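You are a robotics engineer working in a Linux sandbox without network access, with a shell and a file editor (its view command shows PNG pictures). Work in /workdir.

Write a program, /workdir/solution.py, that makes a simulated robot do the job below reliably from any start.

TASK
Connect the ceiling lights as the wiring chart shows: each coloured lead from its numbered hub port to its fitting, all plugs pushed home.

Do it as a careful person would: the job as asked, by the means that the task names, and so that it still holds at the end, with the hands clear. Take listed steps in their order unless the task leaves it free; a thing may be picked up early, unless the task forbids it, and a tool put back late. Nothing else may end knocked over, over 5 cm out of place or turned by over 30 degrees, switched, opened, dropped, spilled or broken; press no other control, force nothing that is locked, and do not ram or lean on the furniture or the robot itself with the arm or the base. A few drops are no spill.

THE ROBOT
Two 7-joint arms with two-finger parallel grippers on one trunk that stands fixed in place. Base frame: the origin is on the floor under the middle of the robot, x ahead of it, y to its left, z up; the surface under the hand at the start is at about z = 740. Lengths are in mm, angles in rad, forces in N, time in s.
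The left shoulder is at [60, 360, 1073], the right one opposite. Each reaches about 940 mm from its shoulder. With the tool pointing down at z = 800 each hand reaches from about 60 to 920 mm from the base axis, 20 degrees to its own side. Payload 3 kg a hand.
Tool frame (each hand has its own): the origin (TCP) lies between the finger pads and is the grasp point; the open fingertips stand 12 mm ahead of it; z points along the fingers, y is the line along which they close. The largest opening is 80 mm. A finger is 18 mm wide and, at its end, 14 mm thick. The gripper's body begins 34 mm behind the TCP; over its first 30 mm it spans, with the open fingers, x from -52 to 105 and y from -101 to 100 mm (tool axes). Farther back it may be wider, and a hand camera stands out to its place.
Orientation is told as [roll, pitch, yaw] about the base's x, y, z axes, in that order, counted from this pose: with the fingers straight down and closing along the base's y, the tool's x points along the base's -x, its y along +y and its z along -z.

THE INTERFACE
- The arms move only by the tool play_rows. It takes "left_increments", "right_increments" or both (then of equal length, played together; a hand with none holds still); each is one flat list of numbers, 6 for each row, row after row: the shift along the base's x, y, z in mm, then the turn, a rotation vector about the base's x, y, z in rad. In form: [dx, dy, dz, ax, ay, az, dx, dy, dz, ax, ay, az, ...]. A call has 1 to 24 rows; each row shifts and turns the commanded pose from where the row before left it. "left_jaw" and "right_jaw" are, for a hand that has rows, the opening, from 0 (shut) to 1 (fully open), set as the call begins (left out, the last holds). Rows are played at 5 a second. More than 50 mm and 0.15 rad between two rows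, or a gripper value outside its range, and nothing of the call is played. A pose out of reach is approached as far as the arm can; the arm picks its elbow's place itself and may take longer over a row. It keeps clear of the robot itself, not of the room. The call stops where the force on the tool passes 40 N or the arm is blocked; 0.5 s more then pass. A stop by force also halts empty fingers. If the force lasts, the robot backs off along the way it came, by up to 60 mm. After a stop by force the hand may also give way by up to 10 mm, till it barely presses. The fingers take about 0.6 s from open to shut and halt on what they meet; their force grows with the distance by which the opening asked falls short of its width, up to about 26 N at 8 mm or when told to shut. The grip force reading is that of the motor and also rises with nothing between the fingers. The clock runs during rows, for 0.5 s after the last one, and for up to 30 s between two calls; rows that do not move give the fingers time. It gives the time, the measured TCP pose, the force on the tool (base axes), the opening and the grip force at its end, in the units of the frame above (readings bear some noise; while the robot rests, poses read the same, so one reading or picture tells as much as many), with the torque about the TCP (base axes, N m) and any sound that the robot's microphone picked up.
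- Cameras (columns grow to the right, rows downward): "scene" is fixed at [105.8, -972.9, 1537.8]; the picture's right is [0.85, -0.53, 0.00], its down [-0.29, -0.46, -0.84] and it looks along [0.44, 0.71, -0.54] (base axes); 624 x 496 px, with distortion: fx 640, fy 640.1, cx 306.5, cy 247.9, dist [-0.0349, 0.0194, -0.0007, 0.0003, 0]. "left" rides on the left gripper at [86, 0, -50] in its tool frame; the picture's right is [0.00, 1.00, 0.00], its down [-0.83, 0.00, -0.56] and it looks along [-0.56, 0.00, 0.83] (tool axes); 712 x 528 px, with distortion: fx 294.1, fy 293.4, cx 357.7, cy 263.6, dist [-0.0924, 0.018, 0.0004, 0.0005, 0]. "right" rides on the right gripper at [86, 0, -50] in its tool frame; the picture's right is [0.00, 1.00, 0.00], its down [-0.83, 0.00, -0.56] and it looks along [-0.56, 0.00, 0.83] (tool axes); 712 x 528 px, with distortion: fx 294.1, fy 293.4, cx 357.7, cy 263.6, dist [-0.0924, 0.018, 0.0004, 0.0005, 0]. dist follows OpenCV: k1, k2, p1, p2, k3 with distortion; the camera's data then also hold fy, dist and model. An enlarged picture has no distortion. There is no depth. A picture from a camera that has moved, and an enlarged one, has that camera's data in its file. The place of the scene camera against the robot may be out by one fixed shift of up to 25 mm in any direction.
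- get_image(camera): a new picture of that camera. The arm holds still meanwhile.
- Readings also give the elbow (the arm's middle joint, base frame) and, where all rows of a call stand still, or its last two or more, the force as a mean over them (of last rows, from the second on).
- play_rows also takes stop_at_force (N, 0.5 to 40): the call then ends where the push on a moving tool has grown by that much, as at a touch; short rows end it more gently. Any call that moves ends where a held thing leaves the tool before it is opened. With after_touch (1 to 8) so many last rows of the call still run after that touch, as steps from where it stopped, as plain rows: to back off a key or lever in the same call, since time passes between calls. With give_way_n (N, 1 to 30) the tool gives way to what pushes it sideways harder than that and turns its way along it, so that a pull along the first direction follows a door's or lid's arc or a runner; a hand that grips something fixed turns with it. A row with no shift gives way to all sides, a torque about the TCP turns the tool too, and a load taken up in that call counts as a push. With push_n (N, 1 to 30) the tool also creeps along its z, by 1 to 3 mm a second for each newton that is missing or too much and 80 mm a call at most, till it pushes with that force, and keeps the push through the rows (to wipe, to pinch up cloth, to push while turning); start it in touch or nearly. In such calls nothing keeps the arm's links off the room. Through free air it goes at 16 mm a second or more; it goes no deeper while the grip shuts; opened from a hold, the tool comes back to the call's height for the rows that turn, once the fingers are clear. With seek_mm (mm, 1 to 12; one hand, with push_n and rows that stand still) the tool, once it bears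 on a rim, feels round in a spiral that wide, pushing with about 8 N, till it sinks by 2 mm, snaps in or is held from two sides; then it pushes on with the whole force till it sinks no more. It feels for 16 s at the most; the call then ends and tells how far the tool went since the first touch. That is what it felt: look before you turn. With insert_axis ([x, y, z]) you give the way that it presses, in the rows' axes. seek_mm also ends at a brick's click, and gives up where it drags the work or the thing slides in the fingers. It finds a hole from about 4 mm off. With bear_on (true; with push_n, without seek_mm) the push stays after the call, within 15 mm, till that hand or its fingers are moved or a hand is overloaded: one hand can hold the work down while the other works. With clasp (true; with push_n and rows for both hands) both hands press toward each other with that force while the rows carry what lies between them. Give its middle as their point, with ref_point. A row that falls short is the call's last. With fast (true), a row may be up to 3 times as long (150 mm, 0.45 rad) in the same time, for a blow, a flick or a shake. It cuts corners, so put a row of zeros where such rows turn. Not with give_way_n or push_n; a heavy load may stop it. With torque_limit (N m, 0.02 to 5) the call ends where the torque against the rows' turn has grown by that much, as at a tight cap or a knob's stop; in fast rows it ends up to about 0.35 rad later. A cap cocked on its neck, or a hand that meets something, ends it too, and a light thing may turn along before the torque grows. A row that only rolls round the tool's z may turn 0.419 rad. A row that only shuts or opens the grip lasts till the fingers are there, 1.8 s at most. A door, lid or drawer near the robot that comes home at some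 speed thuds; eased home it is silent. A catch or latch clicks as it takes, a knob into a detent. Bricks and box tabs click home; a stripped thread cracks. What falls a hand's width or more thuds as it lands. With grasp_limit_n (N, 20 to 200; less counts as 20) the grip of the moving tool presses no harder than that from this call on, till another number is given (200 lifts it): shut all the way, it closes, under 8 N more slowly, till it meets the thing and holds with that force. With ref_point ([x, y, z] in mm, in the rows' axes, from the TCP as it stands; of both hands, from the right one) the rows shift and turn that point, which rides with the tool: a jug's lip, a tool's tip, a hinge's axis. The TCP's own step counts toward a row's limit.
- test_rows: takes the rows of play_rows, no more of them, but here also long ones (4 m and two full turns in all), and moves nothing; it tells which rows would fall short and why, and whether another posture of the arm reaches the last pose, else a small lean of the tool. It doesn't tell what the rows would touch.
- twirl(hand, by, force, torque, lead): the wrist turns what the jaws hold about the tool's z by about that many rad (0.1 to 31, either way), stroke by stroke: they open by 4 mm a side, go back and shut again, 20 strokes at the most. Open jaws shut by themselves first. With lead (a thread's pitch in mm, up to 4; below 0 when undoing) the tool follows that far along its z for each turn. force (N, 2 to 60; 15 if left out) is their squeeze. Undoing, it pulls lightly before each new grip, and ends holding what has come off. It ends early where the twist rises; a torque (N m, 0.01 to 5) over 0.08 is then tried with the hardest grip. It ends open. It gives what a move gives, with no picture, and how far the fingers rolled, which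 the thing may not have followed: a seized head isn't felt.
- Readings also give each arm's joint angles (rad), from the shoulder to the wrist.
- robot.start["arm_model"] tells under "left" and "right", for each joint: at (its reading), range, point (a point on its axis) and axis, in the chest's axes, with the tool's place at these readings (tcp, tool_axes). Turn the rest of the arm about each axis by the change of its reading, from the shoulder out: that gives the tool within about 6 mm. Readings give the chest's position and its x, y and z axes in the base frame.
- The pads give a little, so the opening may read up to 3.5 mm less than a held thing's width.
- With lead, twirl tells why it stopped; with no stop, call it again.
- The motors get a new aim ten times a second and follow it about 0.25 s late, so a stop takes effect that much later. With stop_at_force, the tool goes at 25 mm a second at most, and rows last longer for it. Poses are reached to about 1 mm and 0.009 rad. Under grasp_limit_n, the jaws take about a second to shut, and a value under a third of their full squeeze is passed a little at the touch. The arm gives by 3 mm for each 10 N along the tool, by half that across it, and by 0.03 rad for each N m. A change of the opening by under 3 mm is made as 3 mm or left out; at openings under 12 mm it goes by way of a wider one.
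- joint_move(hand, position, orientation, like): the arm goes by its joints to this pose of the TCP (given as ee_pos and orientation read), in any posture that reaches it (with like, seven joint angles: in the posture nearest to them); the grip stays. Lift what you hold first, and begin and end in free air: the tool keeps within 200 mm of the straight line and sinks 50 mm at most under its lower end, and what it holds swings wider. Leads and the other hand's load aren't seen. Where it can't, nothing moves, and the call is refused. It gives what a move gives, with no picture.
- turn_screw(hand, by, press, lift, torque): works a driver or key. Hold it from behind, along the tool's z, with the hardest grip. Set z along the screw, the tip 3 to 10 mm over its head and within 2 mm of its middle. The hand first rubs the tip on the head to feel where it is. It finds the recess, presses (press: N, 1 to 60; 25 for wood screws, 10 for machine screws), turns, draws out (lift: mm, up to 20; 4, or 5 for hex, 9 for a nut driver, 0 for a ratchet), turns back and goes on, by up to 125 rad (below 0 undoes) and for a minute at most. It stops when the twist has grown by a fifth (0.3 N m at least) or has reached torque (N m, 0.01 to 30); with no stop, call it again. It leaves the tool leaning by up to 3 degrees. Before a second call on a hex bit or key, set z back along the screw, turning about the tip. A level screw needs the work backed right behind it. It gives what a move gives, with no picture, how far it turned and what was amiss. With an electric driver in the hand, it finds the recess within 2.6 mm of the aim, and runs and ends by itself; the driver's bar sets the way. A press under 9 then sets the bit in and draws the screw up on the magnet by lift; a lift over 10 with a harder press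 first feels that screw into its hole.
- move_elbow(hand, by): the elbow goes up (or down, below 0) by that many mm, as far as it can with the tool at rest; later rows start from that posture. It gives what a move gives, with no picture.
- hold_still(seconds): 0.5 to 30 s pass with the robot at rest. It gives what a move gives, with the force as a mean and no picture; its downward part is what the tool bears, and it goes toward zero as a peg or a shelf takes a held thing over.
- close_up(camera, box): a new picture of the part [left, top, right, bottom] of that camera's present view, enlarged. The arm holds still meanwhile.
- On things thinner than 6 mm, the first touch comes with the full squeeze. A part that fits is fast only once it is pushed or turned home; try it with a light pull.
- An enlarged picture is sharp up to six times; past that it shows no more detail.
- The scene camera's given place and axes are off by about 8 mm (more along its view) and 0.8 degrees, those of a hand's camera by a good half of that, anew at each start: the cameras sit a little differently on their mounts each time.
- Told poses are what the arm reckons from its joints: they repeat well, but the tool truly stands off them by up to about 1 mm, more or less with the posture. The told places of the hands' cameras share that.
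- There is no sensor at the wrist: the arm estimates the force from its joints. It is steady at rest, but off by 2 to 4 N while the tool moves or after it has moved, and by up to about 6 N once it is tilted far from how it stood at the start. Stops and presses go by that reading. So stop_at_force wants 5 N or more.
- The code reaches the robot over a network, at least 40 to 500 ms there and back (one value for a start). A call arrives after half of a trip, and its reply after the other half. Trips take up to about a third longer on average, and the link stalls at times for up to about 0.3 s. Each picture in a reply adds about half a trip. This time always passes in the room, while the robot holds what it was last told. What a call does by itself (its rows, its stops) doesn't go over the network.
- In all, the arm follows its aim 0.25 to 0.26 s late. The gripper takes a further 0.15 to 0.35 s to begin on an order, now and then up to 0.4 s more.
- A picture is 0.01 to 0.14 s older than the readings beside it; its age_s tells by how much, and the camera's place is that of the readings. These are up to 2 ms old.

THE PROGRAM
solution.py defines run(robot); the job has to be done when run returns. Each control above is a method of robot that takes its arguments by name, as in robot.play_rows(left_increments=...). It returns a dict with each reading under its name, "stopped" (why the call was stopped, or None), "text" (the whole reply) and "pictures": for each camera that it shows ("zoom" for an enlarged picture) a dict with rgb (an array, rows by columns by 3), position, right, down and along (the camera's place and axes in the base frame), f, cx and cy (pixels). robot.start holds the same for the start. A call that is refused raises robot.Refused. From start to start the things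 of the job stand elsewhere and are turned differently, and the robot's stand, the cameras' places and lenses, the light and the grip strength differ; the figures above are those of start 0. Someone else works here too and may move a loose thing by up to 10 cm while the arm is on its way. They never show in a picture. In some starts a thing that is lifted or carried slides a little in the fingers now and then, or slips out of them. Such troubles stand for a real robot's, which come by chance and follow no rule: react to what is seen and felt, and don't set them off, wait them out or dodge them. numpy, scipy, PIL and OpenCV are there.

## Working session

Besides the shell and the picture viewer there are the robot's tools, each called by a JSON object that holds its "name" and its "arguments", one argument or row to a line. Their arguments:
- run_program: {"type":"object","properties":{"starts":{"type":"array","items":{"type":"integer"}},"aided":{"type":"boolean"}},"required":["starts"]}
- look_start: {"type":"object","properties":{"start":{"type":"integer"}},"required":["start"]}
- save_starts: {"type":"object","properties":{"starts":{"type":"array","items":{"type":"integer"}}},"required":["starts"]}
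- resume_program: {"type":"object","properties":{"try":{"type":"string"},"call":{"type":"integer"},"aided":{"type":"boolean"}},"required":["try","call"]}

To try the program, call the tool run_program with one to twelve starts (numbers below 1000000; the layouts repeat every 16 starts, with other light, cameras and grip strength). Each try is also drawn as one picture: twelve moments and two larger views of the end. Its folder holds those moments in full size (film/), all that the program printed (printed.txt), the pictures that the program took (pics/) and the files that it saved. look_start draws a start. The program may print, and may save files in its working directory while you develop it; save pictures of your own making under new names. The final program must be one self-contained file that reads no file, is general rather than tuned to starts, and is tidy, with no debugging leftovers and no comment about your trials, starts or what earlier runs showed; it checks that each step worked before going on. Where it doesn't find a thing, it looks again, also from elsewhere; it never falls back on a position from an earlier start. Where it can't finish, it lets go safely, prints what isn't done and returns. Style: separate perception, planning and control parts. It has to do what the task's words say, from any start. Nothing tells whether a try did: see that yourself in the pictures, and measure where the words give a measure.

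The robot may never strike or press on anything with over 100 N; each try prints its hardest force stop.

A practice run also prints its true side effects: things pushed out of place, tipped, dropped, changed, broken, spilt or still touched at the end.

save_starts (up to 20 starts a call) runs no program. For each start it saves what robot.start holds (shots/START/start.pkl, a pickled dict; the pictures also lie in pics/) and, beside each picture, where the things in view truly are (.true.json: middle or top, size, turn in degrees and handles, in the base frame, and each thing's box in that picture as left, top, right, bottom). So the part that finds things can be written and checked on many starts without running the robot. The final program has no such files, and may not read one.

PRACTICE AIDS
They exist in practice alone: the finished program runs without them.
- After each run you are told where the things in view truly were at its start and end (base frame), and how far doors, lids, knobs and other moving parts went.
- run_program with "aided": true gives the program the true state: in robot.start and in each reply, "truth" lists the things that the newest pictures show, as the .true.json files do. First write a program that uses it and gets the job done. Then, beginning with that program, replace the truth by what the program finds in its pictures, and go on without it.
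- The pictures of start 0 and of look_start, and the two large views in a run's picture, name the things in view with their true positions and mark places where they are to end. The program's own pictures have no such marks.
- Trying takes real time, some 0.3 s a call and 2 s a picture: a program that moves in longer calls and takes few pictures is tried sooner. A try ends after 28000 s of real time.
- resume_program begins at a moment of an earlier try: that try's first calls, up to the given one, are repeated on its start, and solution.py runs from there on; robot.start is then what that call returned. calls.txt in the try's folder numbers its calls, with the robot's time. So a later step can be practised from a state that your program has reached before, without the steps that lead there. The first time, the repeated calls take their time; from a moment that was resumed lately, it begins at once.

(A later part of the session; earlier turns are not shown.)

{"name": "run_program", "arguments": {
  "starts": [8001,8017,8033,8000,8002,8003,8004,8005,8006]
}}

```text
start 8001: the program ran to its end; ended at 1035 s after 461 calls; force stops 0; side effects: none; picture: runs/075_start8001/film.png
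truly, at the start (base frame, mm): white lead middle [677.0, -289.0, 744.0]; white plug middle [694.0, -136.0, 749.0], turned 31.0 degrees; white plug middle [645.0, -166.0, 749.0], turned 32.0 degrees; red lead middle [843.0, -299.0, 785.0]; red plug middle [716.0, -315.0, 749.0], turned 109.0 degrees; red plug middle [735.0, -369.0, 749.0], turned 109.0 degrees; blue lead middle [842.0, 385.0, 744.0]; blue plug middle [716.0, 363.0, 749.0], turned 89.0 degrees; blue plug middle [715.0, 305.0, 749.0], turned 89.0 degrees; black lead middle [705.0, 142.0, 744.0]; black plug middle [678.0, -10.0, 749.0], turned -179.0 degrees; black plug middle [736.0, -9.0, 749.0], turned -179.0 degrees
truly, at the end (base frame, mm): white lead middle [626.0, 175.0, 754.0]; white plug middle [761.0, 78.0, 770.0], turned -90.0 degrees; white plug middle [761.0, 182.0, 770.0], turned -90.0 degrees; red lead middle [641.0, 160.0, 787.0]; red plug middle [761.0, 26.0, 770.0], turned -90.0 degrees; red plug middle [761.0, 296.0, 770.0], turned -89.0 degrees; blue lead middle [638.0, -178.0, 760.0]; blue plug middle [761.0, -297.0, 770.0], turned -90.0 degrees; blue plug middle [761.0, -26.0, 771.0], turned -90.0 degrees; black lead middle [612.0, -127.0, 754.0]; black plug middle [761.0, -182.0, 771.0], turned -90.0 degrees; black plug middle [761.0, -78.0, 770.0], turned -90.0 degrees
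All leads are connected.

start 8017: the program ran to its end; ended at 1046 s after 448 calls; force stops 0; side effects: none; picture: runs/075_start8017/film.png
truly, at the start (base frame, mm): white lead middle [677.0, -289.0, 744.0]; white plug middle [694.0, -136.0, 749.0], turned 31.0 degrees; white plug middle [645.0, -166.0, 749.0], turned 32.0 degrees; red lead middle [843.0, -299.0, 785.0]; red plug middle [716.0, -315.0, 749.0], turned 109.0 degrees; red plug middle [735.0, -369.0, 749.0], turned 109.0 degrees; blue lead middle [842.0, 385.0, 744.0]; blue plug middle [716.0, 363.0, 749.0], turned 89.0 degrees; blue plug middle [715.0, 305.0, 749.0], turned 89.0 degrees; black lead middle [705.0, 142.0, 744.0]; black plug middle [678.0, -10.0, 749.0], turned -179.0 degrees; black plug middle [736.0, -9.0, 749.0], turned -179.0 degrees
truly, at the end (base frame, mm): white lead middle [626.0, 175.0, 754.0]; white plug middle [761.0, 78.0, 770.0], turned -90.0 degrees; white plug middle [761.0, 182.0, 770.0], turned -90.0 degrees; red lead middle [641.0, 161.0, 785.0]; red plug middle [761.0, 26.0, 769.0], turned -90.0 degrees; red plug middle [761.0, 297.0, 770.0], turned -90.0 degrees; blue lead middle [638.0, -178.0, 760.0]; blue plug middle [761.0, -297.0, 770.0], turned -90.0 degrees; blue plug middle [761.0, -26.0, 770.0], turned -90.0 degrees; black lead middle [612.0, -127.0, 753.0]; black plug middle [761.0, -182.0, 770.0], turned -90.0 degrees; black plug middle [761.0, -78.0, 770.0], turned -90.0 degrees
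All leads are connected.

start 8033: the program ran to its end; ended at 1042 s after 449 calls; force stops 0; side effects: none; picture: runs/075_start8033/film.png
truly, at the start (base frame, mm): white lead middle [677.0, -289.0, 744.0]; white plug middle [694.0, -136.0, 749.0], turned 31.0 degrees; white plug middle [645.0, -166.0, 749.0], turned 32.0 degrees; red lead middle [843.0, -299.0, 785.0]; red plug middle [716.0, -315.0, 749.0], turned 109.0 degrees; red plug middle [735.0, -369.0, 749.0], turned 109.0 degrees; blue lead middle [842.0, 385.0, 744.0]; blue plug middle [716.0, 363.0, 749.0], turned 89.0 degrees; blue plug middle [715.0, 305.0, 749.0], turned 89.0 degrees; black lead middle [705.0, 142.0, 744.0]; black plug middle [678.0, -10.0, 749.0], turned -179.0 degrees; black plug middle [736.0, -9.0, 749.0], turned -179.0 degrees
truly, at the end (base frame, mm): white lead middle [626.0, 176.0, 755.0]; white plug middle [761.0, 78.0, 770.0], turned -90.0 degrees; white plug middle [761.0, 182.0, 770.0], turned -90.0 degrees; red lead middle [641.0, 160.0, 780.0]; red plug middle [761.0, 26.0, 770.0], turned -90.0 degrees; red plug middle [761.0, 297.0, 770.0], turned -90.0 degrees; blue lead middle [637.0, -177.0, 761.0]; blue plug middle [761.0, -297.0, 770.0], turned -91.0 degrees; blue plug middle [761.0, -26.0, 770.0], turned -90.0 degrees; black lead middle [612.0, -127.0, 753.0]; black plug middle [761.0, -182.0, 770.0], turned -90.0 degrees; black plug middle [761.0, -78.0, 770.0], turned -90.0 degrees
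All leads are connected.

start 8000: the program ran to its end; ended at 967 s after 420 calls; force stops 0; side effects: none; picture: runs/075_start8000/film.png
truly, at the start (base frame, mm): white lead middle [679.0, -192.0, 744.0]; white plug middle [631.0, -46.0, 749.0], turned 29.0 degrees; white plug middle [580.0, -74.0, 749.0], turned 29.0 degrees; red lead middle [788.0, -453.0, 744.0]; red plug middle [647.0, -392.0, 749.0], turned 77.0 degrees; red plug middle [634.0, -449.0, 749.0], turned 77.0 degrees; blue lead middle [750.0, 412.0, 744.0]; blue plug middle [597.0, 415.0, 749.0], turned 100.0 degrees; blue plug middle [607.0, 358.0, 750.0], turned 100.0 degrees; black lead middle [586.0, 275.0, 744.0]; black plug middle [637.0, 130.0, 749.0], turned -149.0 degrees; black plug middle [687.0, 159.0, 749.0], turned -149.0 degrees
truly, at the end (base frame, mm): white lead middle [612.0, 137.0, 753.0]; white plug middle [761.0, 78.0, 770.0], turned -90.0 degrees; white plug middle [761.0, 182.0, 770.0], turned -90.0 degrees; red lead middle [626.0, 161.0, 758.0]; red plug middle [761.0, 26.0, 770.0], turned -90.0 degrees; red plug middle [761.0, 297.0, 770.0], turned -90.0 degrees; blue lead middle [626.0, -160.0, 759.0]; blue plug middle [761.0, -297.0, 770.0], turned -91.0 degrees; blue plug middle [761.0, -26.0, 770.0], turned -90.0 degrees; black lead middle [612.0, -137.0, 754.0]; black plug middle [761.0, -182.0, 770.0], turned -90.0 degrees; black plug middle [761.0, -79.0, 770.0], turned -88.0 degrees
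All leads are connected.

start 8002: the program ran to its end; ended at 862 s after 416 calls; force stops 0; side effects: none; picture: runs/075_start8002/film.png
truly, at the start (base frame, mm): white lead middle [550.0, -200.0, 743.0]; white plug middle [644.0, -78.0, 749.0], turned -27.0 degrees; white plug middle [592.0, -52.0, 749.0], turned -27.0 degrees; red lead middle [831.0, -429.0, 744.0]; red plug middle [678.0, -410.0, 749.0], turned 93.0 degrees; red plug middle [682.0, -467.0, 749.0], turned 93.0 degrees; blue lead middle [743.0, 433.0, 744.0]; blue plug middle [590.0, 434.0, 749.0], turned 100.0 degrees; blue plug middle [600.0, 377.0, 749.0], turned 101.0 degrees; black lead middle [649.0, 291.0, 744.0]; black plug middle [633.0, 140.0, 749.0], turned -162.0 degrees; black plug middle [688.0, 158.0, 749.0], turned -162.0 degrees
truly, at the end (base frame, mm): white lead middle [612.0, 127.0, 753.0]; white plug middle [761.0, 78.0, 770.0], turned -90.0 degrees; white plug middle [761.0, 182.0, 770.0], turned -90.0 degrees; red lead middle [626.0, 161.0, 758.0]; red plug middle [761.0, 26.0, 770.0], turned -90.0 degrees; red plug middle [761.0, 297.0, 770.0], turned -90.0 degrees; blue lead middle [627.0, -160.0, 756.0]; blue plug middle [761.0, -297.0, 770.0], turned -90.0 degrees; blue plug middle [761.0, -26.0, 770.0], turned -90.0 degrees; black lead middle [621.0, -100.0, 753.0]; black plug middle [761.0, -182.0, 770.0], turned -90.0 degrees; black plug middle [761.0, -78.0, 770.0], turned -90.0 degrees
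All leads are connected.

start 8003: the program ran to its end; ended at 921 s after 435 calls; force stops 0; side effects: none; picture: runs/075_start8003/film.png
truly, at the start (base frame, mm): white lead middle [690.0, -203.0, 744.0]; white plug middle [679.0, -49.0, 749.0], turned 15.0 degrees; white plug middle [623.0, -64.0, 749.0], turned 15.0 degrees; red lead middle [807.0, -378.0, 744.0]; red plug middle [651.0, -394.0, 749.0], turned 124.0 degrees; red plug middle [683.0, -442.0, 749.0], turned 124.0 degrees; blue lead middle [822.0, 483.0, 744.0]; blue plug middle [668.0, 476.0, 749.0], turned 103.0 degrees; blue plug middle [682.0, 420.0, 749.0], turned 103.0 degrees; black lead middle [569.0, 189.0, 744.0]; black plug middle [597.0, 37.0, 749.0], turned -159.0 degrees; black plug middle [651.0, 59.0, 749.0], turned -159.0 degrees
truly, at the end (base frame, mm): white lead middle [612.0, 127.0, 754.0]; white plug middle [761.0, 78.0, 770.0], turned -90.0 degrees; white plug middle [761.0, 182.0, 770.0], turned -90.0 degrees; red lead middle [629.0, 173.0, 758.0]; red plug middle [761.0, 26.0, 770.0], turned -90.0 degrees; red plug middle [761.0, 297.0, 770.0], turned -90.0 degrees; blue lead middle [626.0, -161.0, 759.0]; blue plug middle [761.0, -297.0, 771.0], turned -90.0 degrees; blue plug middle [761.0, -26.0, 770.0], turned -90.0 degrees; black lead middle [612.0, -128.0, 754.0]; black plug middle [761.0, -182.0, 770.0], turned -90.0 degrees; black plug middle [761.0, -78.0, 770.0], turned -90.0 degrees
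Plugging in the red lead: the left arm was stopped in row 7 (left hand): the held thing left the tool; the commanded pose is now the measured one
All leads are connected.

start 8004: the program ran to its end; ended at 915 s after 436 calls; force stops 0; side effects: none; picture: runs/075_start8004/film.png
truly, at the start (base frame, mm): white lead middle [733.0, -232.0, 744.0]; white plug middle [721.0, -75.0, 749.0], turned 24.0 degrees; white plug middle [668.0, -99.0, 749.0], turned 24.0 degrees; red lead middle [786.0, -589.0, 744.0]; red plug middle [684.0, -474.0, 749.0], turned 52.0 degrees; red plug middle [649.0, -520.0, 749.0], turned 52.0 degrees; blue lead middle [843.0, 335.0, 744.0]; blue plug middle [731.0, 436.0, 749.0], turned 54.0 degrees; blue plug middle [697.0, 389.0, 749.0], turned 54.0 degrees; black lead middle [679.0, 218.0, 744.0]; black plug middle [681.0, 64.0, 749.0], turned -168.0 degrees; black plug middle [738.0, 76.0, 749.0], turned -168.0 degrees
truly, at the end (base frame, mm): white lead middle [615.0, 104.0, 754.0]; white plug middle [761.0, 28.0, 770.0], turned -90.0 degrees; white plug middle [761.0, 132.0, 770.0], turned -90.0 degrees; red lead middle [626.0, 111.0, 758.0]; red plug middle [761.0, -24.0, 770.0], turned -90.0 degrees; red plug middle [761.0, 247.0, 770.0], turned -90.0 degrees; blue lead middle [627.0, -214.0, 759.0]; blue plug middle [761.0, -347.0, 771.0], turned -90.0 degrees; blue plug middle [761.0, -76.0, 770.0], turned -90.0 degrees; black lead middle [612.0, -179.0, 754.0]; black plug middle [761.0, -232.0, 770.0], turned -90.0 degrees; black plug middle [761.0, -128.0, 770.0], turned -90.0 degrees
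Plugging in the blue lead: the right arm was stopped in row 6 (right hand): the held thing left the tool; the commanded pose is now the measured one
All leads are connected.

start 8005: the program ran to its end; ended at 926 s after 404 calls; force stops 0; side effects: none; picture: runs/075_start8005/film.png
truly, at the start (base frame, mm): white lead middle [654.0, -312.0, 744.0]; white plug middle [698.0, -162.0, 749.0], turned 0.0 degrees; white plug middle [640.0, -163.0, 749.0], turned 0.0 degrees; red lead middle [815.0, -484.0, 744.0]; red plug middle [672.0, -429.0, 749.0], turned 80.0 degrees; red plug middle [661.0, -486.0, 749.0], turned 80.0 degrees; blue lead middle [741.0, 472.0, 744.0]; blue plug middle [591.0, 439.0, 749.0], turned 113.0 degrees; blue plug middle [614.0, 385.0, 749.0], turned 113.0 degrees; black lead middle [642.0, 285.0, 744.0]; black plug middle [639.0, 134.0, 749.0], turned -164.0 degrees; black plug middle [694.0, 151.0, 749.0], turned -164.0 degrees
truly, at the end (base frame, mm): white lead middle [615.0, 151.0, 754.0]; white plug middle [761.0, 78.0, 770.0], turned -90.0 degrees; white plug middle [761.0, 182.0, 770.0], turned -90.0 degrees; red lead middle [626.0, 163.0, 758.0]; red plug middle [761.0, 26.0, 770.0], turned -92.0 degrees; red plug middle [761.0, 297.0, 770.0], turned -90.0 degrees; blue lead middle [626.0, -160.0, 758.0]; blue plug middle [761.0, -297.0, 770.0], turned -91.0 degrees; blue plug middle [761.0, -26.0, 770.0], turned -90.0 degrees; black lead middle [617.0, -119.0, 753.0]; black plug middle [761.0, -182.0, 770.0], turned -90.0 degrees; black plug middle [761.0, -78.0, 770.0], turned -90.0 degrees
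All leads are connected.

start 8006: the program ran to its end; ended at 875 s after 413 calls; force stops 0; side effects: none; picture: runs/075_start8006/film.png
truly, at the start (base frame, mm): white lead middle [648.0, -290.0, 744.0]; white plug middle [675.0, -139.0, 749.0], turned 1.0 degrees; white plug middle [617.0, -139.0, 749.0], turned 1.0 degrees; red lead middle [795.0, -510.0, 744.0]; red plug middle [653.0, -453.0, 749.0], turned 79.0 degrees; red plug middle [641.0, -510.0, 749.0], turned 79.0 degrees; blue lead middle [754.0, 327.0, 744.0]; blue plug middle [621.0, 364.0, 749.0], turned 67.0 degrees; blue plug middle [598.0, 311.0, 749.0], turned 67.0 degrees; black lead middle [596.0, 133.0, 744.0]; black plug middle [639.0, -15.0, 749.0], turned -153.0 degrees; black plug middle [691.0, 11.0, 749.0], turned -153.0 degrees
truly, at the end (base frame, mm): white lead middle [612.0, 87.0, 753.0]; white plug middle [761.0, 28.0, 770.0], turned -90.0 degrees; white plug middle [761.0, 132.0, 770.0], turned -90.0 degrees; red lead middle [625.0, 113.0, 758.0]; red plug middle [761.0, -23.0, 770.0], turned -92.0 degrees; red plug middle [761.0, 247.0, 770.0], turned -90.0 degrees; blue lead middle [629.0, -222.0, 758.0]; blue plug middle [761.0, -347.0, 771.0], turned -90.0 degrees; blue plug middle [761.0, -76.0, 770.0], turned -90.0 degrees; black lead middle [612.0, -177.0, 753.0]; black plug middle [761.0, -232.0, 770.0], turned -90.0 degrees; black plug middle [761.0, -128.0, 769.0], turned -90.0 degrees
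All leads are connected.
```

{"name": "run_program", "arguments": {
  "starts": [8007,8008,8009,8010,8011,8012,8013,8014,8015]
}}

```text
start 8007: the program ran to its end; ended at 979 s after 452 calls; force stops 0; side effects: none; picture: runs/076_start8007/film.png
truly, at the start (base frame, mm): white lead middle [618.0, -297.0, 744.0]; white plug middle [667.0, -151.0, 749.0], turned -8.0 degrees; white plug middle [610.0, -143.0, 749.0], turned -8.0 degrees; red lead middle [780.0, -379.0, 744.0]; red plug middle [716.0, -250.0, 749.0], turned 85.0 degrees; red plug middle [711.0, -308.0, 749.0], turned 85.0 degrees; blue lead middle [783.0, 407.0, 744.0]; blue plug middle [644.0, 471.0, 749.0], turned 75.0 degrees; blue plug middle [629.0, 415.0, 749.0], turned 75.0 degrees; black lead middle [712.0, 164.0, 744.0]; black plug middle [639.0, 29.0, 749.0], turned 162.0 degrees; black plug middle [694.0, 11.0, 749.0], turned 162.0 degrees
truly, at the end (base frame, mm): white lead middle [612.0, 127.0, 753.0]; white plug middle [761.0, 78.0, 770.0], turned -90.0 degrees; white plug middle [761.0, 182.0, 770.0], turned -90.0 degrees; red lead middle [644.0, 193.0, 759.0]; red plug middle [761.0, 26.0, 771.0], turned -90.0 degrees; red plug middle [761.0, 297.0, 770.0], turned -90.0 degrees; blue lead middle [626.0, -161.0, 757.0]; blue plug middle [761.0, -297.0, 769.0], turned -90.0 degrees; blue plug middle [761.0, -26.0, 770.0], turned -89.0 degrees; black lead middle [612.0, -136.0, 754.0]; black plug middle [761.0, -182.0, 770.0], turned -90.0 degrees; black plug middle [761.0, -78.0, 770.0], turned -89.0 degrees
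All leads are connected.

start 8008: the program ran to its end; ended at 927 s after 422 calls; force stops 0; side effects: none; picture: runs/076_start8008/film.png
truly, at the start (base frame, mm): white lead middle [649.0, -277.0, 744.0]; white plug middle [730.0, -146.0, 749.0], turned -21.0 degrees; white plug middle [676.0, -125.0, 749.0], turned -21.0 degrees; red lead middle [816.0, -422.0, 744.0]; red plug middle [664.0, -401.0, 749.0], turned 93.0 degrees; red plug middle [667.0, -459.0, 749.0], turned 93.0 degrees; blue lead middle [825.0, 431.0, 744.0]; blue plug middle [673.0, 418.0, 749.0], turned 106.0 degrees; blue plug middle [688.0, 362.0, 749.0], turned 106.0 degrees; black lead middle [589.0, 256.0, 744.0]; black plug middle [660.0, 119.0, 749.0], turned -142.0 degrees; black plug middle [706.0, 155.0, 749.0], turned -142.0 degrees
truly, at the end (base frame, mm): white lead middle [612.0, 127.0, 754.0]; white plug middle [761.0, 78.0, 770.0], turned -90.0 degrees; white plug middle [761.0, 182.0, 770.0], turned -90.0 degrees; red lead middle [626.0, 161.0, 758.0]; red plug middle [761.0, 26.0, 770.0], turned -90.0 degrees; red plug middle [761.0, 297.0, 770.0], turned -90.0 degrees; blue lead middle [626.0, -162.0, 759.0]; blue plug middle [761.0, -297.0, 770.0], turned -90.0 degrees; blue plug middle [761.0, -27.0, 770.0], turned -88.0 degrees; black lead middle [612.0, -132.0, 754.0]; black plug middle [761.0, -182.0, 770.0], turned -90.0 degrees; black plug middle [761.0, -78.0, 770.0], turned -90.0 degrees
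All leads are connected.

start 8009: the program ran to its end; ended at 1045 s after 455 calls; force stops 1, the hardest at 40 N; side effects: none; picture: runs/076_start8009/film.png
truly, at the start (base frame, mm): white lead middle [660.0, -302.0, 744.0]; white plug middle [668.0, -144.0, 749.0], turned 21.0 degrees; white plug middle [614.0, -165.0, 749.0], turned 21.0 degrees; red lead middle [846.0, -401.0, 744.0]; red plug middle [726.0, -308.0, 749.0], turned 77.0 degrees; red plug middle [716.0, -365.0, 749.0], turned 79.0 degrees; blue lead middle [795.0, 373.0, 744.0]; blue plug middle [674.0, 417.0, 749.0], turned 55.0 degrees; blue plug middle [640.0, 370.0, 749.0], turned 55.0 degrees; black lead middle [621.0, 253.0, 744.0]; black plug middle [669.0, 107.0, 749.0], turned -151.0 degrees; black plug middle [720.0, 135.0, 749.0], turned -151.0 degrees
truly, at the end (base frame, mm): white lead middle [615.0, 154.0, 753.0]; white plug middle [761.0, 78.0, 770.0], turned -90.0 degrees; white plug middle [761.0, 182.0, 770.0], turned -90.0 degrees; red lead middle [633.0, 177.0, 759.0]; red plug middle [761.0, 26.0, 770.0], turned -90.0 degrees; red plug middle [761.0, 297.0, 770.0], turned -90.0 degrees; blue lead middle [631.0, -174.0, 758.0]; blue plug middle [761.0, -297.0, 770.0], turned -90.0 degrees; blue plug middle [761.0, -26.0, 770.0], turned -90.0 degrees; black lead middle [611.0, -126.0, 753.0]; black plug middle [761.0, -182.0, 770.0], turned -90.0 degrees; black plug middle [760.0, -78.0, 770.0], turned -91.0 degrees
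Laying out the red lead: the right arm cannot get there
Plugging in the white lead: the left arm was stopped in row 4 (left hand): the held thing left the tool; the commanded pose is now the measured one
All leads are connected.

start 8010: the program ran to its end; ended at 933 s after 451 calls; force stops 0; side effects: none; picture: runs/076_start8010/film.png
truly, at the start (base frame, mm): white lead middle [667.0, -258.0, 744.0]; white plug middle [727.0, -114.0, 749.0], turned -7.0 degrees; white plug middle [670.0, -107.0, 749.0], turned -7.0 degrees; red lead middle [798.0, -471.0, 744.0]; red plug middle [675.0, -380.0, 749.0], turned 64.0 degrees; red plug middle [650.0, -432.0, 749.0], turned 64.0 degrees; blue lead middle [799.0, 382.0, 745.0]; blue plug middle [711.0, 316.0, 749.0], turned 97.0 degrees; blue plug middle [718.0, 258.0, 749.0], turned 97.0 degrees; black lead middle [663.0, 251.0, 744.0]; black plug middle [611.0, 134.0, 749.0], turned 141.0 degrees; black plug middle [656.0, 97.0, 749.0], turned 141.0 degrees
truly, at the end (base frame, mm): white lead middle [614.0, 149.0, 753.0]; white plug middle [761.0, 78.0, 770.0], turned -90.0 degrees; white plug middle [761.0, 182.0, 770.0], turned -90.0 degrees; red lead middle [626.0, 161.0, 759.0]; red plug middle [761.0, 26.0, 770.0], turned -90.0 degrees; red plug middle [761.0, 297.0, 771.0], turned -89.0 degrees; blue lead middle [641.0, -188.0, 761.0]; blue plug middle [761.0, -297.0, 770.0], turned -90.0 degrees; blue plug middle [761.0, -26.0, 770.0], turned -90.0 degrees; black lead middle [626.0, -175.0, 753.0]; black plug middle [761.0, -182.0, 770.0], turned -90.0 degrees; black plug middle [761.0, -78.0, 770.0], turned -90.0 degrees
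All leads are connected.

start 8011: the program ran to its end; ended at 937 s after 428 calls; force stops 0; side effects: none; picture: runs/076_start8011/film.png
truly, at the start (base frame, mm): white lead middle [708.0, -300.0, 744.0]; white plug middle [664.0, -152.0, 749.0], turned 27.0 degrees; white plug middle [613.0, -179.0, 749.0], turned 27.0 degrees; red lead middle [744.0, -567.0, 744.0]; red plug middle [626.0, -468.0, 749.0], turned 61.0 degrees; red plug middle [597.0, -518.0, 749.0], turned 61.0 degrees; blue lead middle [837.0, 400.0, 744.0]; blue plug middle [684.0, 401.0, 749.0], turned 100.0 degrees; blue plug middle [694.0, 344.0, 749.0], turned 100.0 degrees; black lead middle [687.0, 241.0, 744.0]; black plug middle [685.0, 107.0, 749.0], turned 169.0 degrees; black plug middle [742.0, 96.0, 749.0], turned 169.0 degrees
truly, at the end (base frame, mm): white lead middle [612.0, 77.0, 754.0]; white plug middle [761.0, 28.0, 770.0], turned -90.0 degrees; white plug middle [761.0, 132.0, 770.0], turned -90.0 degrees; red lead middle [626.0, 111.0, 759.0]; red plug middle [761.0, -24.0, 770.0], turned -90.0 degrees; red plug middle [761.0, 247.0, 770.0], turned -90.0 degrees; blue lead middle [631.0, -231.0, 755.0]; blue plug middle [761.0, -347.0, 771.0], turned -90.0 degrees; blue plug middle [761.0, -76.0, 770.0], turned -89.0 degrees; black lead middle [643.0, -236.0, 752.0]; black plug middle [761.0, -232.0, 770.0], turned -91.0 degrees; black plug middle [761.0, -128.0, 770.0], turned -90.0 degrees
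All leads are connected.

start 8012: the program ran to its end; ended at 1079 s after 447 calls; force stops 0; side effects: none; picture: runs/076_start8012/film.png
truly, at the start (base frame, mm): white lead middle [608.0, -251.0, 744.0]; white plug middle [707.0, -133.0, 749.0], turned -29.0 degrees; white plug middle [656.0, -104.0, 749.0], turned -29.0 degrees; red lead middle [797.0, -463.0, 744.0]; red plug middle [643.0, -465.0, 749.0], turned 102.0 degrees; red plug middle [655.0, -522.0, 749.0], turned 102.0 degrees; blue lead middle [743.0, 339.0, 744.0]; blue plug middle [596.0, 373.0, 749.0], turned 83.0 degrees; blue plug middle [590.0, 315.0, 749.0], turned 83.0 degrees; black lead middle [627.0, 185.0, 744.0]; black plug middle [691.0, 45.0, 749.0], turned -145.0 degrees; black plug middle [738.0, 78.0, 749.0], turned -145.0 degrees
truly, at the end (base frame, mm): white lead middle [612.0, 88.0, 753.0]; white plug middle [761.0, 28.0, 770.0], turned -90.0 degrees; white plug middle [761.0, 132.0, 770.0], turned -90.0 degrees; red lead middle [626.0, 111.0, 758.0]; red plug middle [761.0, -24.0, 770.0], turned -91.0 degrees; red plug middle [761.0, 247.0, 770.0], turned -90.0 degrees; blue lead middle [629.0, -223.0, 757.0]; blue plug middle [761.0, -347.0, 770.0], turned -90.0 degrees; blue plug middle [761.0, -76.0, 770.0], turned -90.0 degrees; black lead middle [633.0, -224.0, 752.0]; black plug middle [761.0, -232.0, 770.0], turned -90.0 degrees; black plug middle [761.0, -128.0, 770.0], turned -90.0 degrees
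Plugging in the blue lead: the right arm was stopped in row 5 (right hand): the held thing left the tool; the commanded pose is now the measured one
All leads are connected.

start 8013: the program ran to its end; ended at 1128 s after 482 calls; force stops 0; side effects: none; picture: runs/076_start8013/film.png
truly, at the start (base frame, mm): white lead middle [695.0, -292.0, 744.0]; white plug middle [647.0, -145.0, 749.0], turned 29.0 degrees; white plug middle [596.0, -173.0, 749.0], turned 29.0 degrees; red lead middle [801.0, -554.0, 744.0]; red plug middle [656.0, -504.0, 749.0], turned 82.0 degrees; red plug middle [648.0, -561.0, 749.0], turned 82.0 degrees; blue lead middle [803.0, 355.0, 744.0]; blue plug middle [649.0, 347.0, 749.0], turned 104.0 degrees; blue plug middle [663.0, 290.0, 749.0], turned 104.0 degrees; black lead middle [652.0, 184.0, 744.0]; black plug middle [648.0, 36.0, 749.0], turned -170.0 degrees; black plug middle [705.0, 46.0, 749.0], turned -170.0 degrees
truly, at the end (base frame, mm): white lead middle [612.0, 37.0, 753.0]; white plug middle [761.0, -22.0, 770.0], turned -91.0 degrees; white plug middle [761.0, 82.0, 770.0], turned -90.0 degrees; red lead middle [626.0, 62.0, 758.0]; red plug middle [761.0, -74.0, 770.0], turned -91.0 degrees; red plug middle [761.0, 197.0, 770.0], turned -90.0 degrees; blue lead middle [626.0, -261.0, 757.0]; blue plug middle [761.0, -397.0, 770.0], turned -90.0 degrees; blue plug middle [761.0, -126.0, 770.0], turned -89.0 degrees; black lead middle [617.0, -240.0, 753.0]; black plug middle [761.0, -282.0, 770.0], turned -90.0 degrees; black plug middle [761.0, -178.0, 770.0], turned -90.0 degrees
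Laying out the white lead: the white lead cannot be found
Plugging in the red lead: the left arm was stopped in row 7 (left hand): the held thing left the tool; the commanded pose is now the measured one
All leads are connected.

start 8014: the program ran to its end; ended at 910 s after 423 calls; force stops 0; side effects: none; picture: runs/076_start8014/film.png
truly, at the start (base frame, mm): white lead middle [592.0, -211.0, 744.0]; white plug middle [696.0, -97.0, 749.0], turned -31.0 degrees; white plug middle [646.0, -66.0, 749.0], turned -31.0 degrees; red lead middle [788.0, -397.0, 744.0]; red plug middle [635.0, -371.0, 749.0], turned 94.0 degrees; red plug middle [639.0, -428.0, 749.0], turned 94.0 degrees; blue lead middle [732.0, 457.0, 744.0]; blue plug middle [585.0, 412.0, 749.0], turned 118.0 degrees; blue plug middle [613.0, 360.0, 749.0], turned 118.0 degrees; black lead middle [662.0, 174.0, 744.0]; black plug middle [648.0, 21.0, 749.0], turned -174.0 degrees; black plug middle [706.0, 26.0, 749.0], turned -174.0 degrees
truly, at the end (base frame, mm): white lead middle [612.0, 126.0, 754.0]; white plug middle [761.0, 78.0, 770.0], turned -90.0 degrees; white plug middle [761.0, 182.0, 770.0], turned -90.0 degrees; red lead middle [626.0, 164.0, 758.0]; red plug middle [761.0, 26.0, 770.0], turned -90.0 degrees; red plug middle [761.0, 297.0, 770.0], turned -90.0 degrees; blue lead middle [627.0, -160.0, 758.0]; blue plug middle [761.0, -297.0, 770.0], turned -90.0 degrees; blue plug middle [761.0, -26.0, 770.0], turned -90.0 degrees; black lead middle [613.0, -140.0, 753.0]; black plug middle [761.0, -182.0, 770.0], turned -90.0 degrees; black plug middle [761.0, -78.0, 770.0], turned -90.0 degrees
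Plugging in the blue lead: the right arm was stopped in row 3 (right hand): the held thing left the tool; the commanded pose is now the measured one
All leads are connected.

start 8015: the program ran to its end; ended at 938 s after 412 calls; force stops 0; side effects: none; picture: runs/076_start8015/film.png
truly, at the start (base frame, mm): white lead middle [749.0, -217.0, 744.0]; white plug middle [744.0, -60.0, 749.0], turned 37.0 degrees; white plug middle [698.0, -96.0, 749.0], turned 38.0 degrees; red lead middle [844.0, -371.0, 744.0]; red plug middle [691.0, -407.0, 749.0], turned 128.0 degrees; red plug middle [727.0, -453.0, 749.0], turned 128.0 degrees; blue lead middle [812.0, 375.0, 744.0]; blue plug middle [684.0, 428.0, 749.0], turned 60.0 degrees; blue plug middle [655.0, 378.0, 749.0], turned 60.0 degrees; black lead middle [640.0, 262.0, 744.0]; black plug middle [592.0, 117.0, 749.0], turned 175.0 degrees; black plug middle [650.0, 112.0, 749.0], turned 175.0 degrees
truly, at the end (base frame, mm): white lead middle [635.0, 180.0, 760.0]; white plug middle [761.0, 78.0, 770.0], turned -89.0 degrees; white plug middle [761.0, 181.0, 770.0], turned -89.0 degrees; red lead middle [631.0, 183.0, 775.0]; red plug middle [761.0, 26.0, 770.0], turned -90.0 degrees; red plug middle [761.0, 297.0, 770.0], turned -90.0 degrees; blue lead middle [630.0, -173.0, 758.0]; blue plug middle [761.0, -297.0, 770.0], turned -90.0 degrees; blue plug middle [761.0, -26.0, 770.0], turned -90.0 degrees; black lead middle [614.0, -122.0, 753.0]; black plug middle [761.0, -182.0, 770.0], turned -90.0 degrees; black plug middle [761.0, -78.0, 770.0], turned -90.0 degrees
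All leads are connected.
```

```bash
cd /workdir && md5sum solution.py dev/solution_final_v10.py && wc -l solution.py && python3 -m py_compile solution.py && echo compiled && ls runs | tail -20
```

```text
56761bcd6f2d2e2769659077248d7012  solution.py
56761bcd6f2d2e2769659077248d7012  dev/solution_final_v10.py
1646 solution.py
compiled
073_start7009
074_start7009
075_start8000
075_start8001
075_start8002
075_start8003
075_start8004
075_start8005
075_start8006
075_start8017
075_start8033
076_start8007
076_start8008
076_start8009
076_start8010
076_start8011
076_start8012
076_start8013
076_start8014
076_start8015
```

```bash
cd /workdir && ls runs/076_start8009 && cat runs/076_start8009/printed.txt | head -60 && grep -n -i -E "force|stop" runs/076_start8009/calls.txt | head -30
```

```text
calls.txt
film
film.png
pics
printed.txt
solution.py
Laying out the red lead: the right arm cannot get there
Plugging in the white lead: the left arm was stopped in row 4 (left hand): the held thing left the tool; the commanded pose is now the measured one
All leads are connected.
```

View /workdir/runs/076_start8009/film.png

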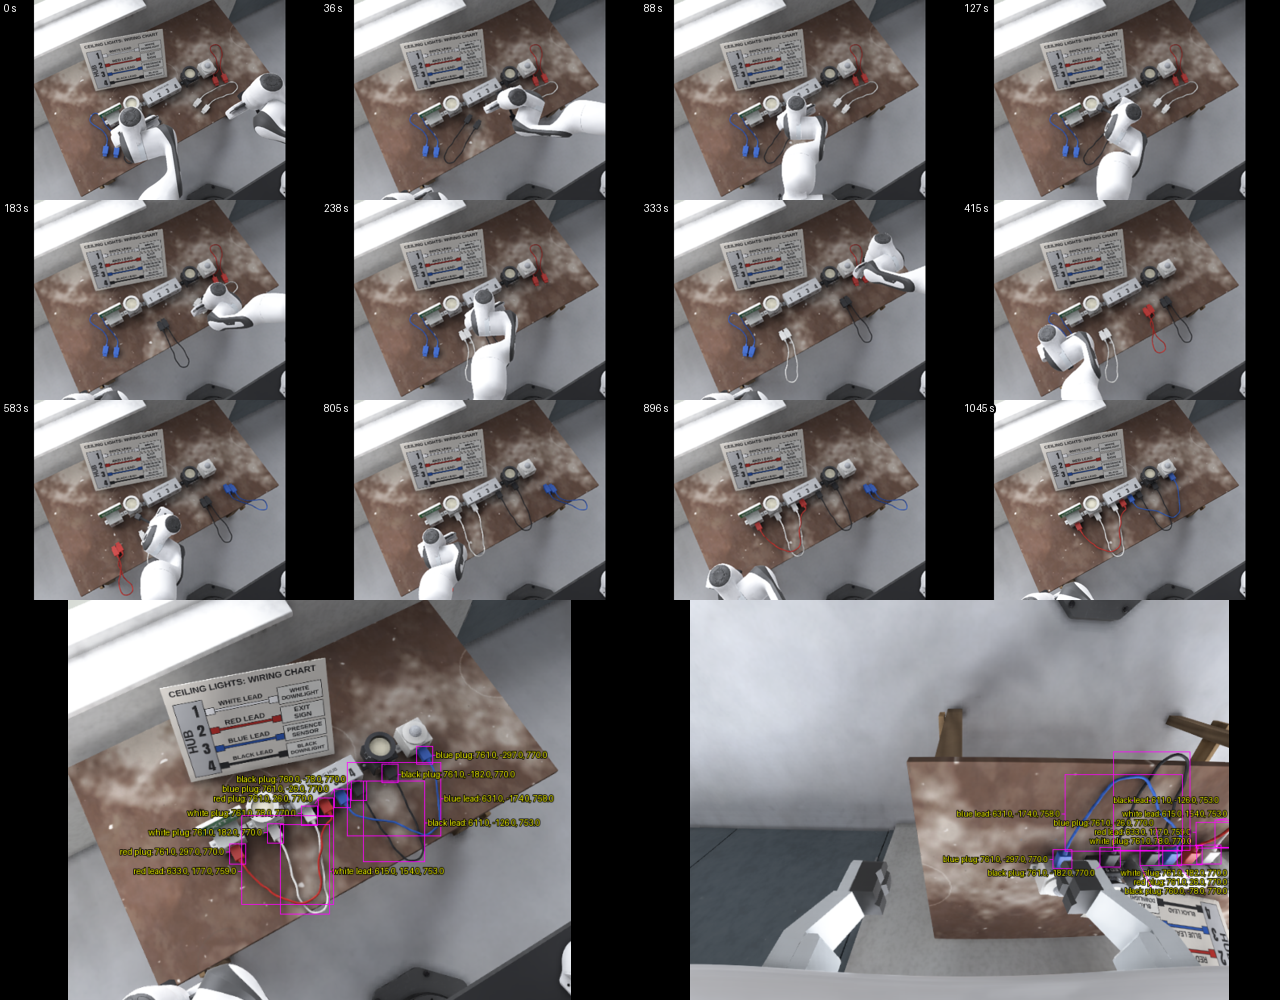

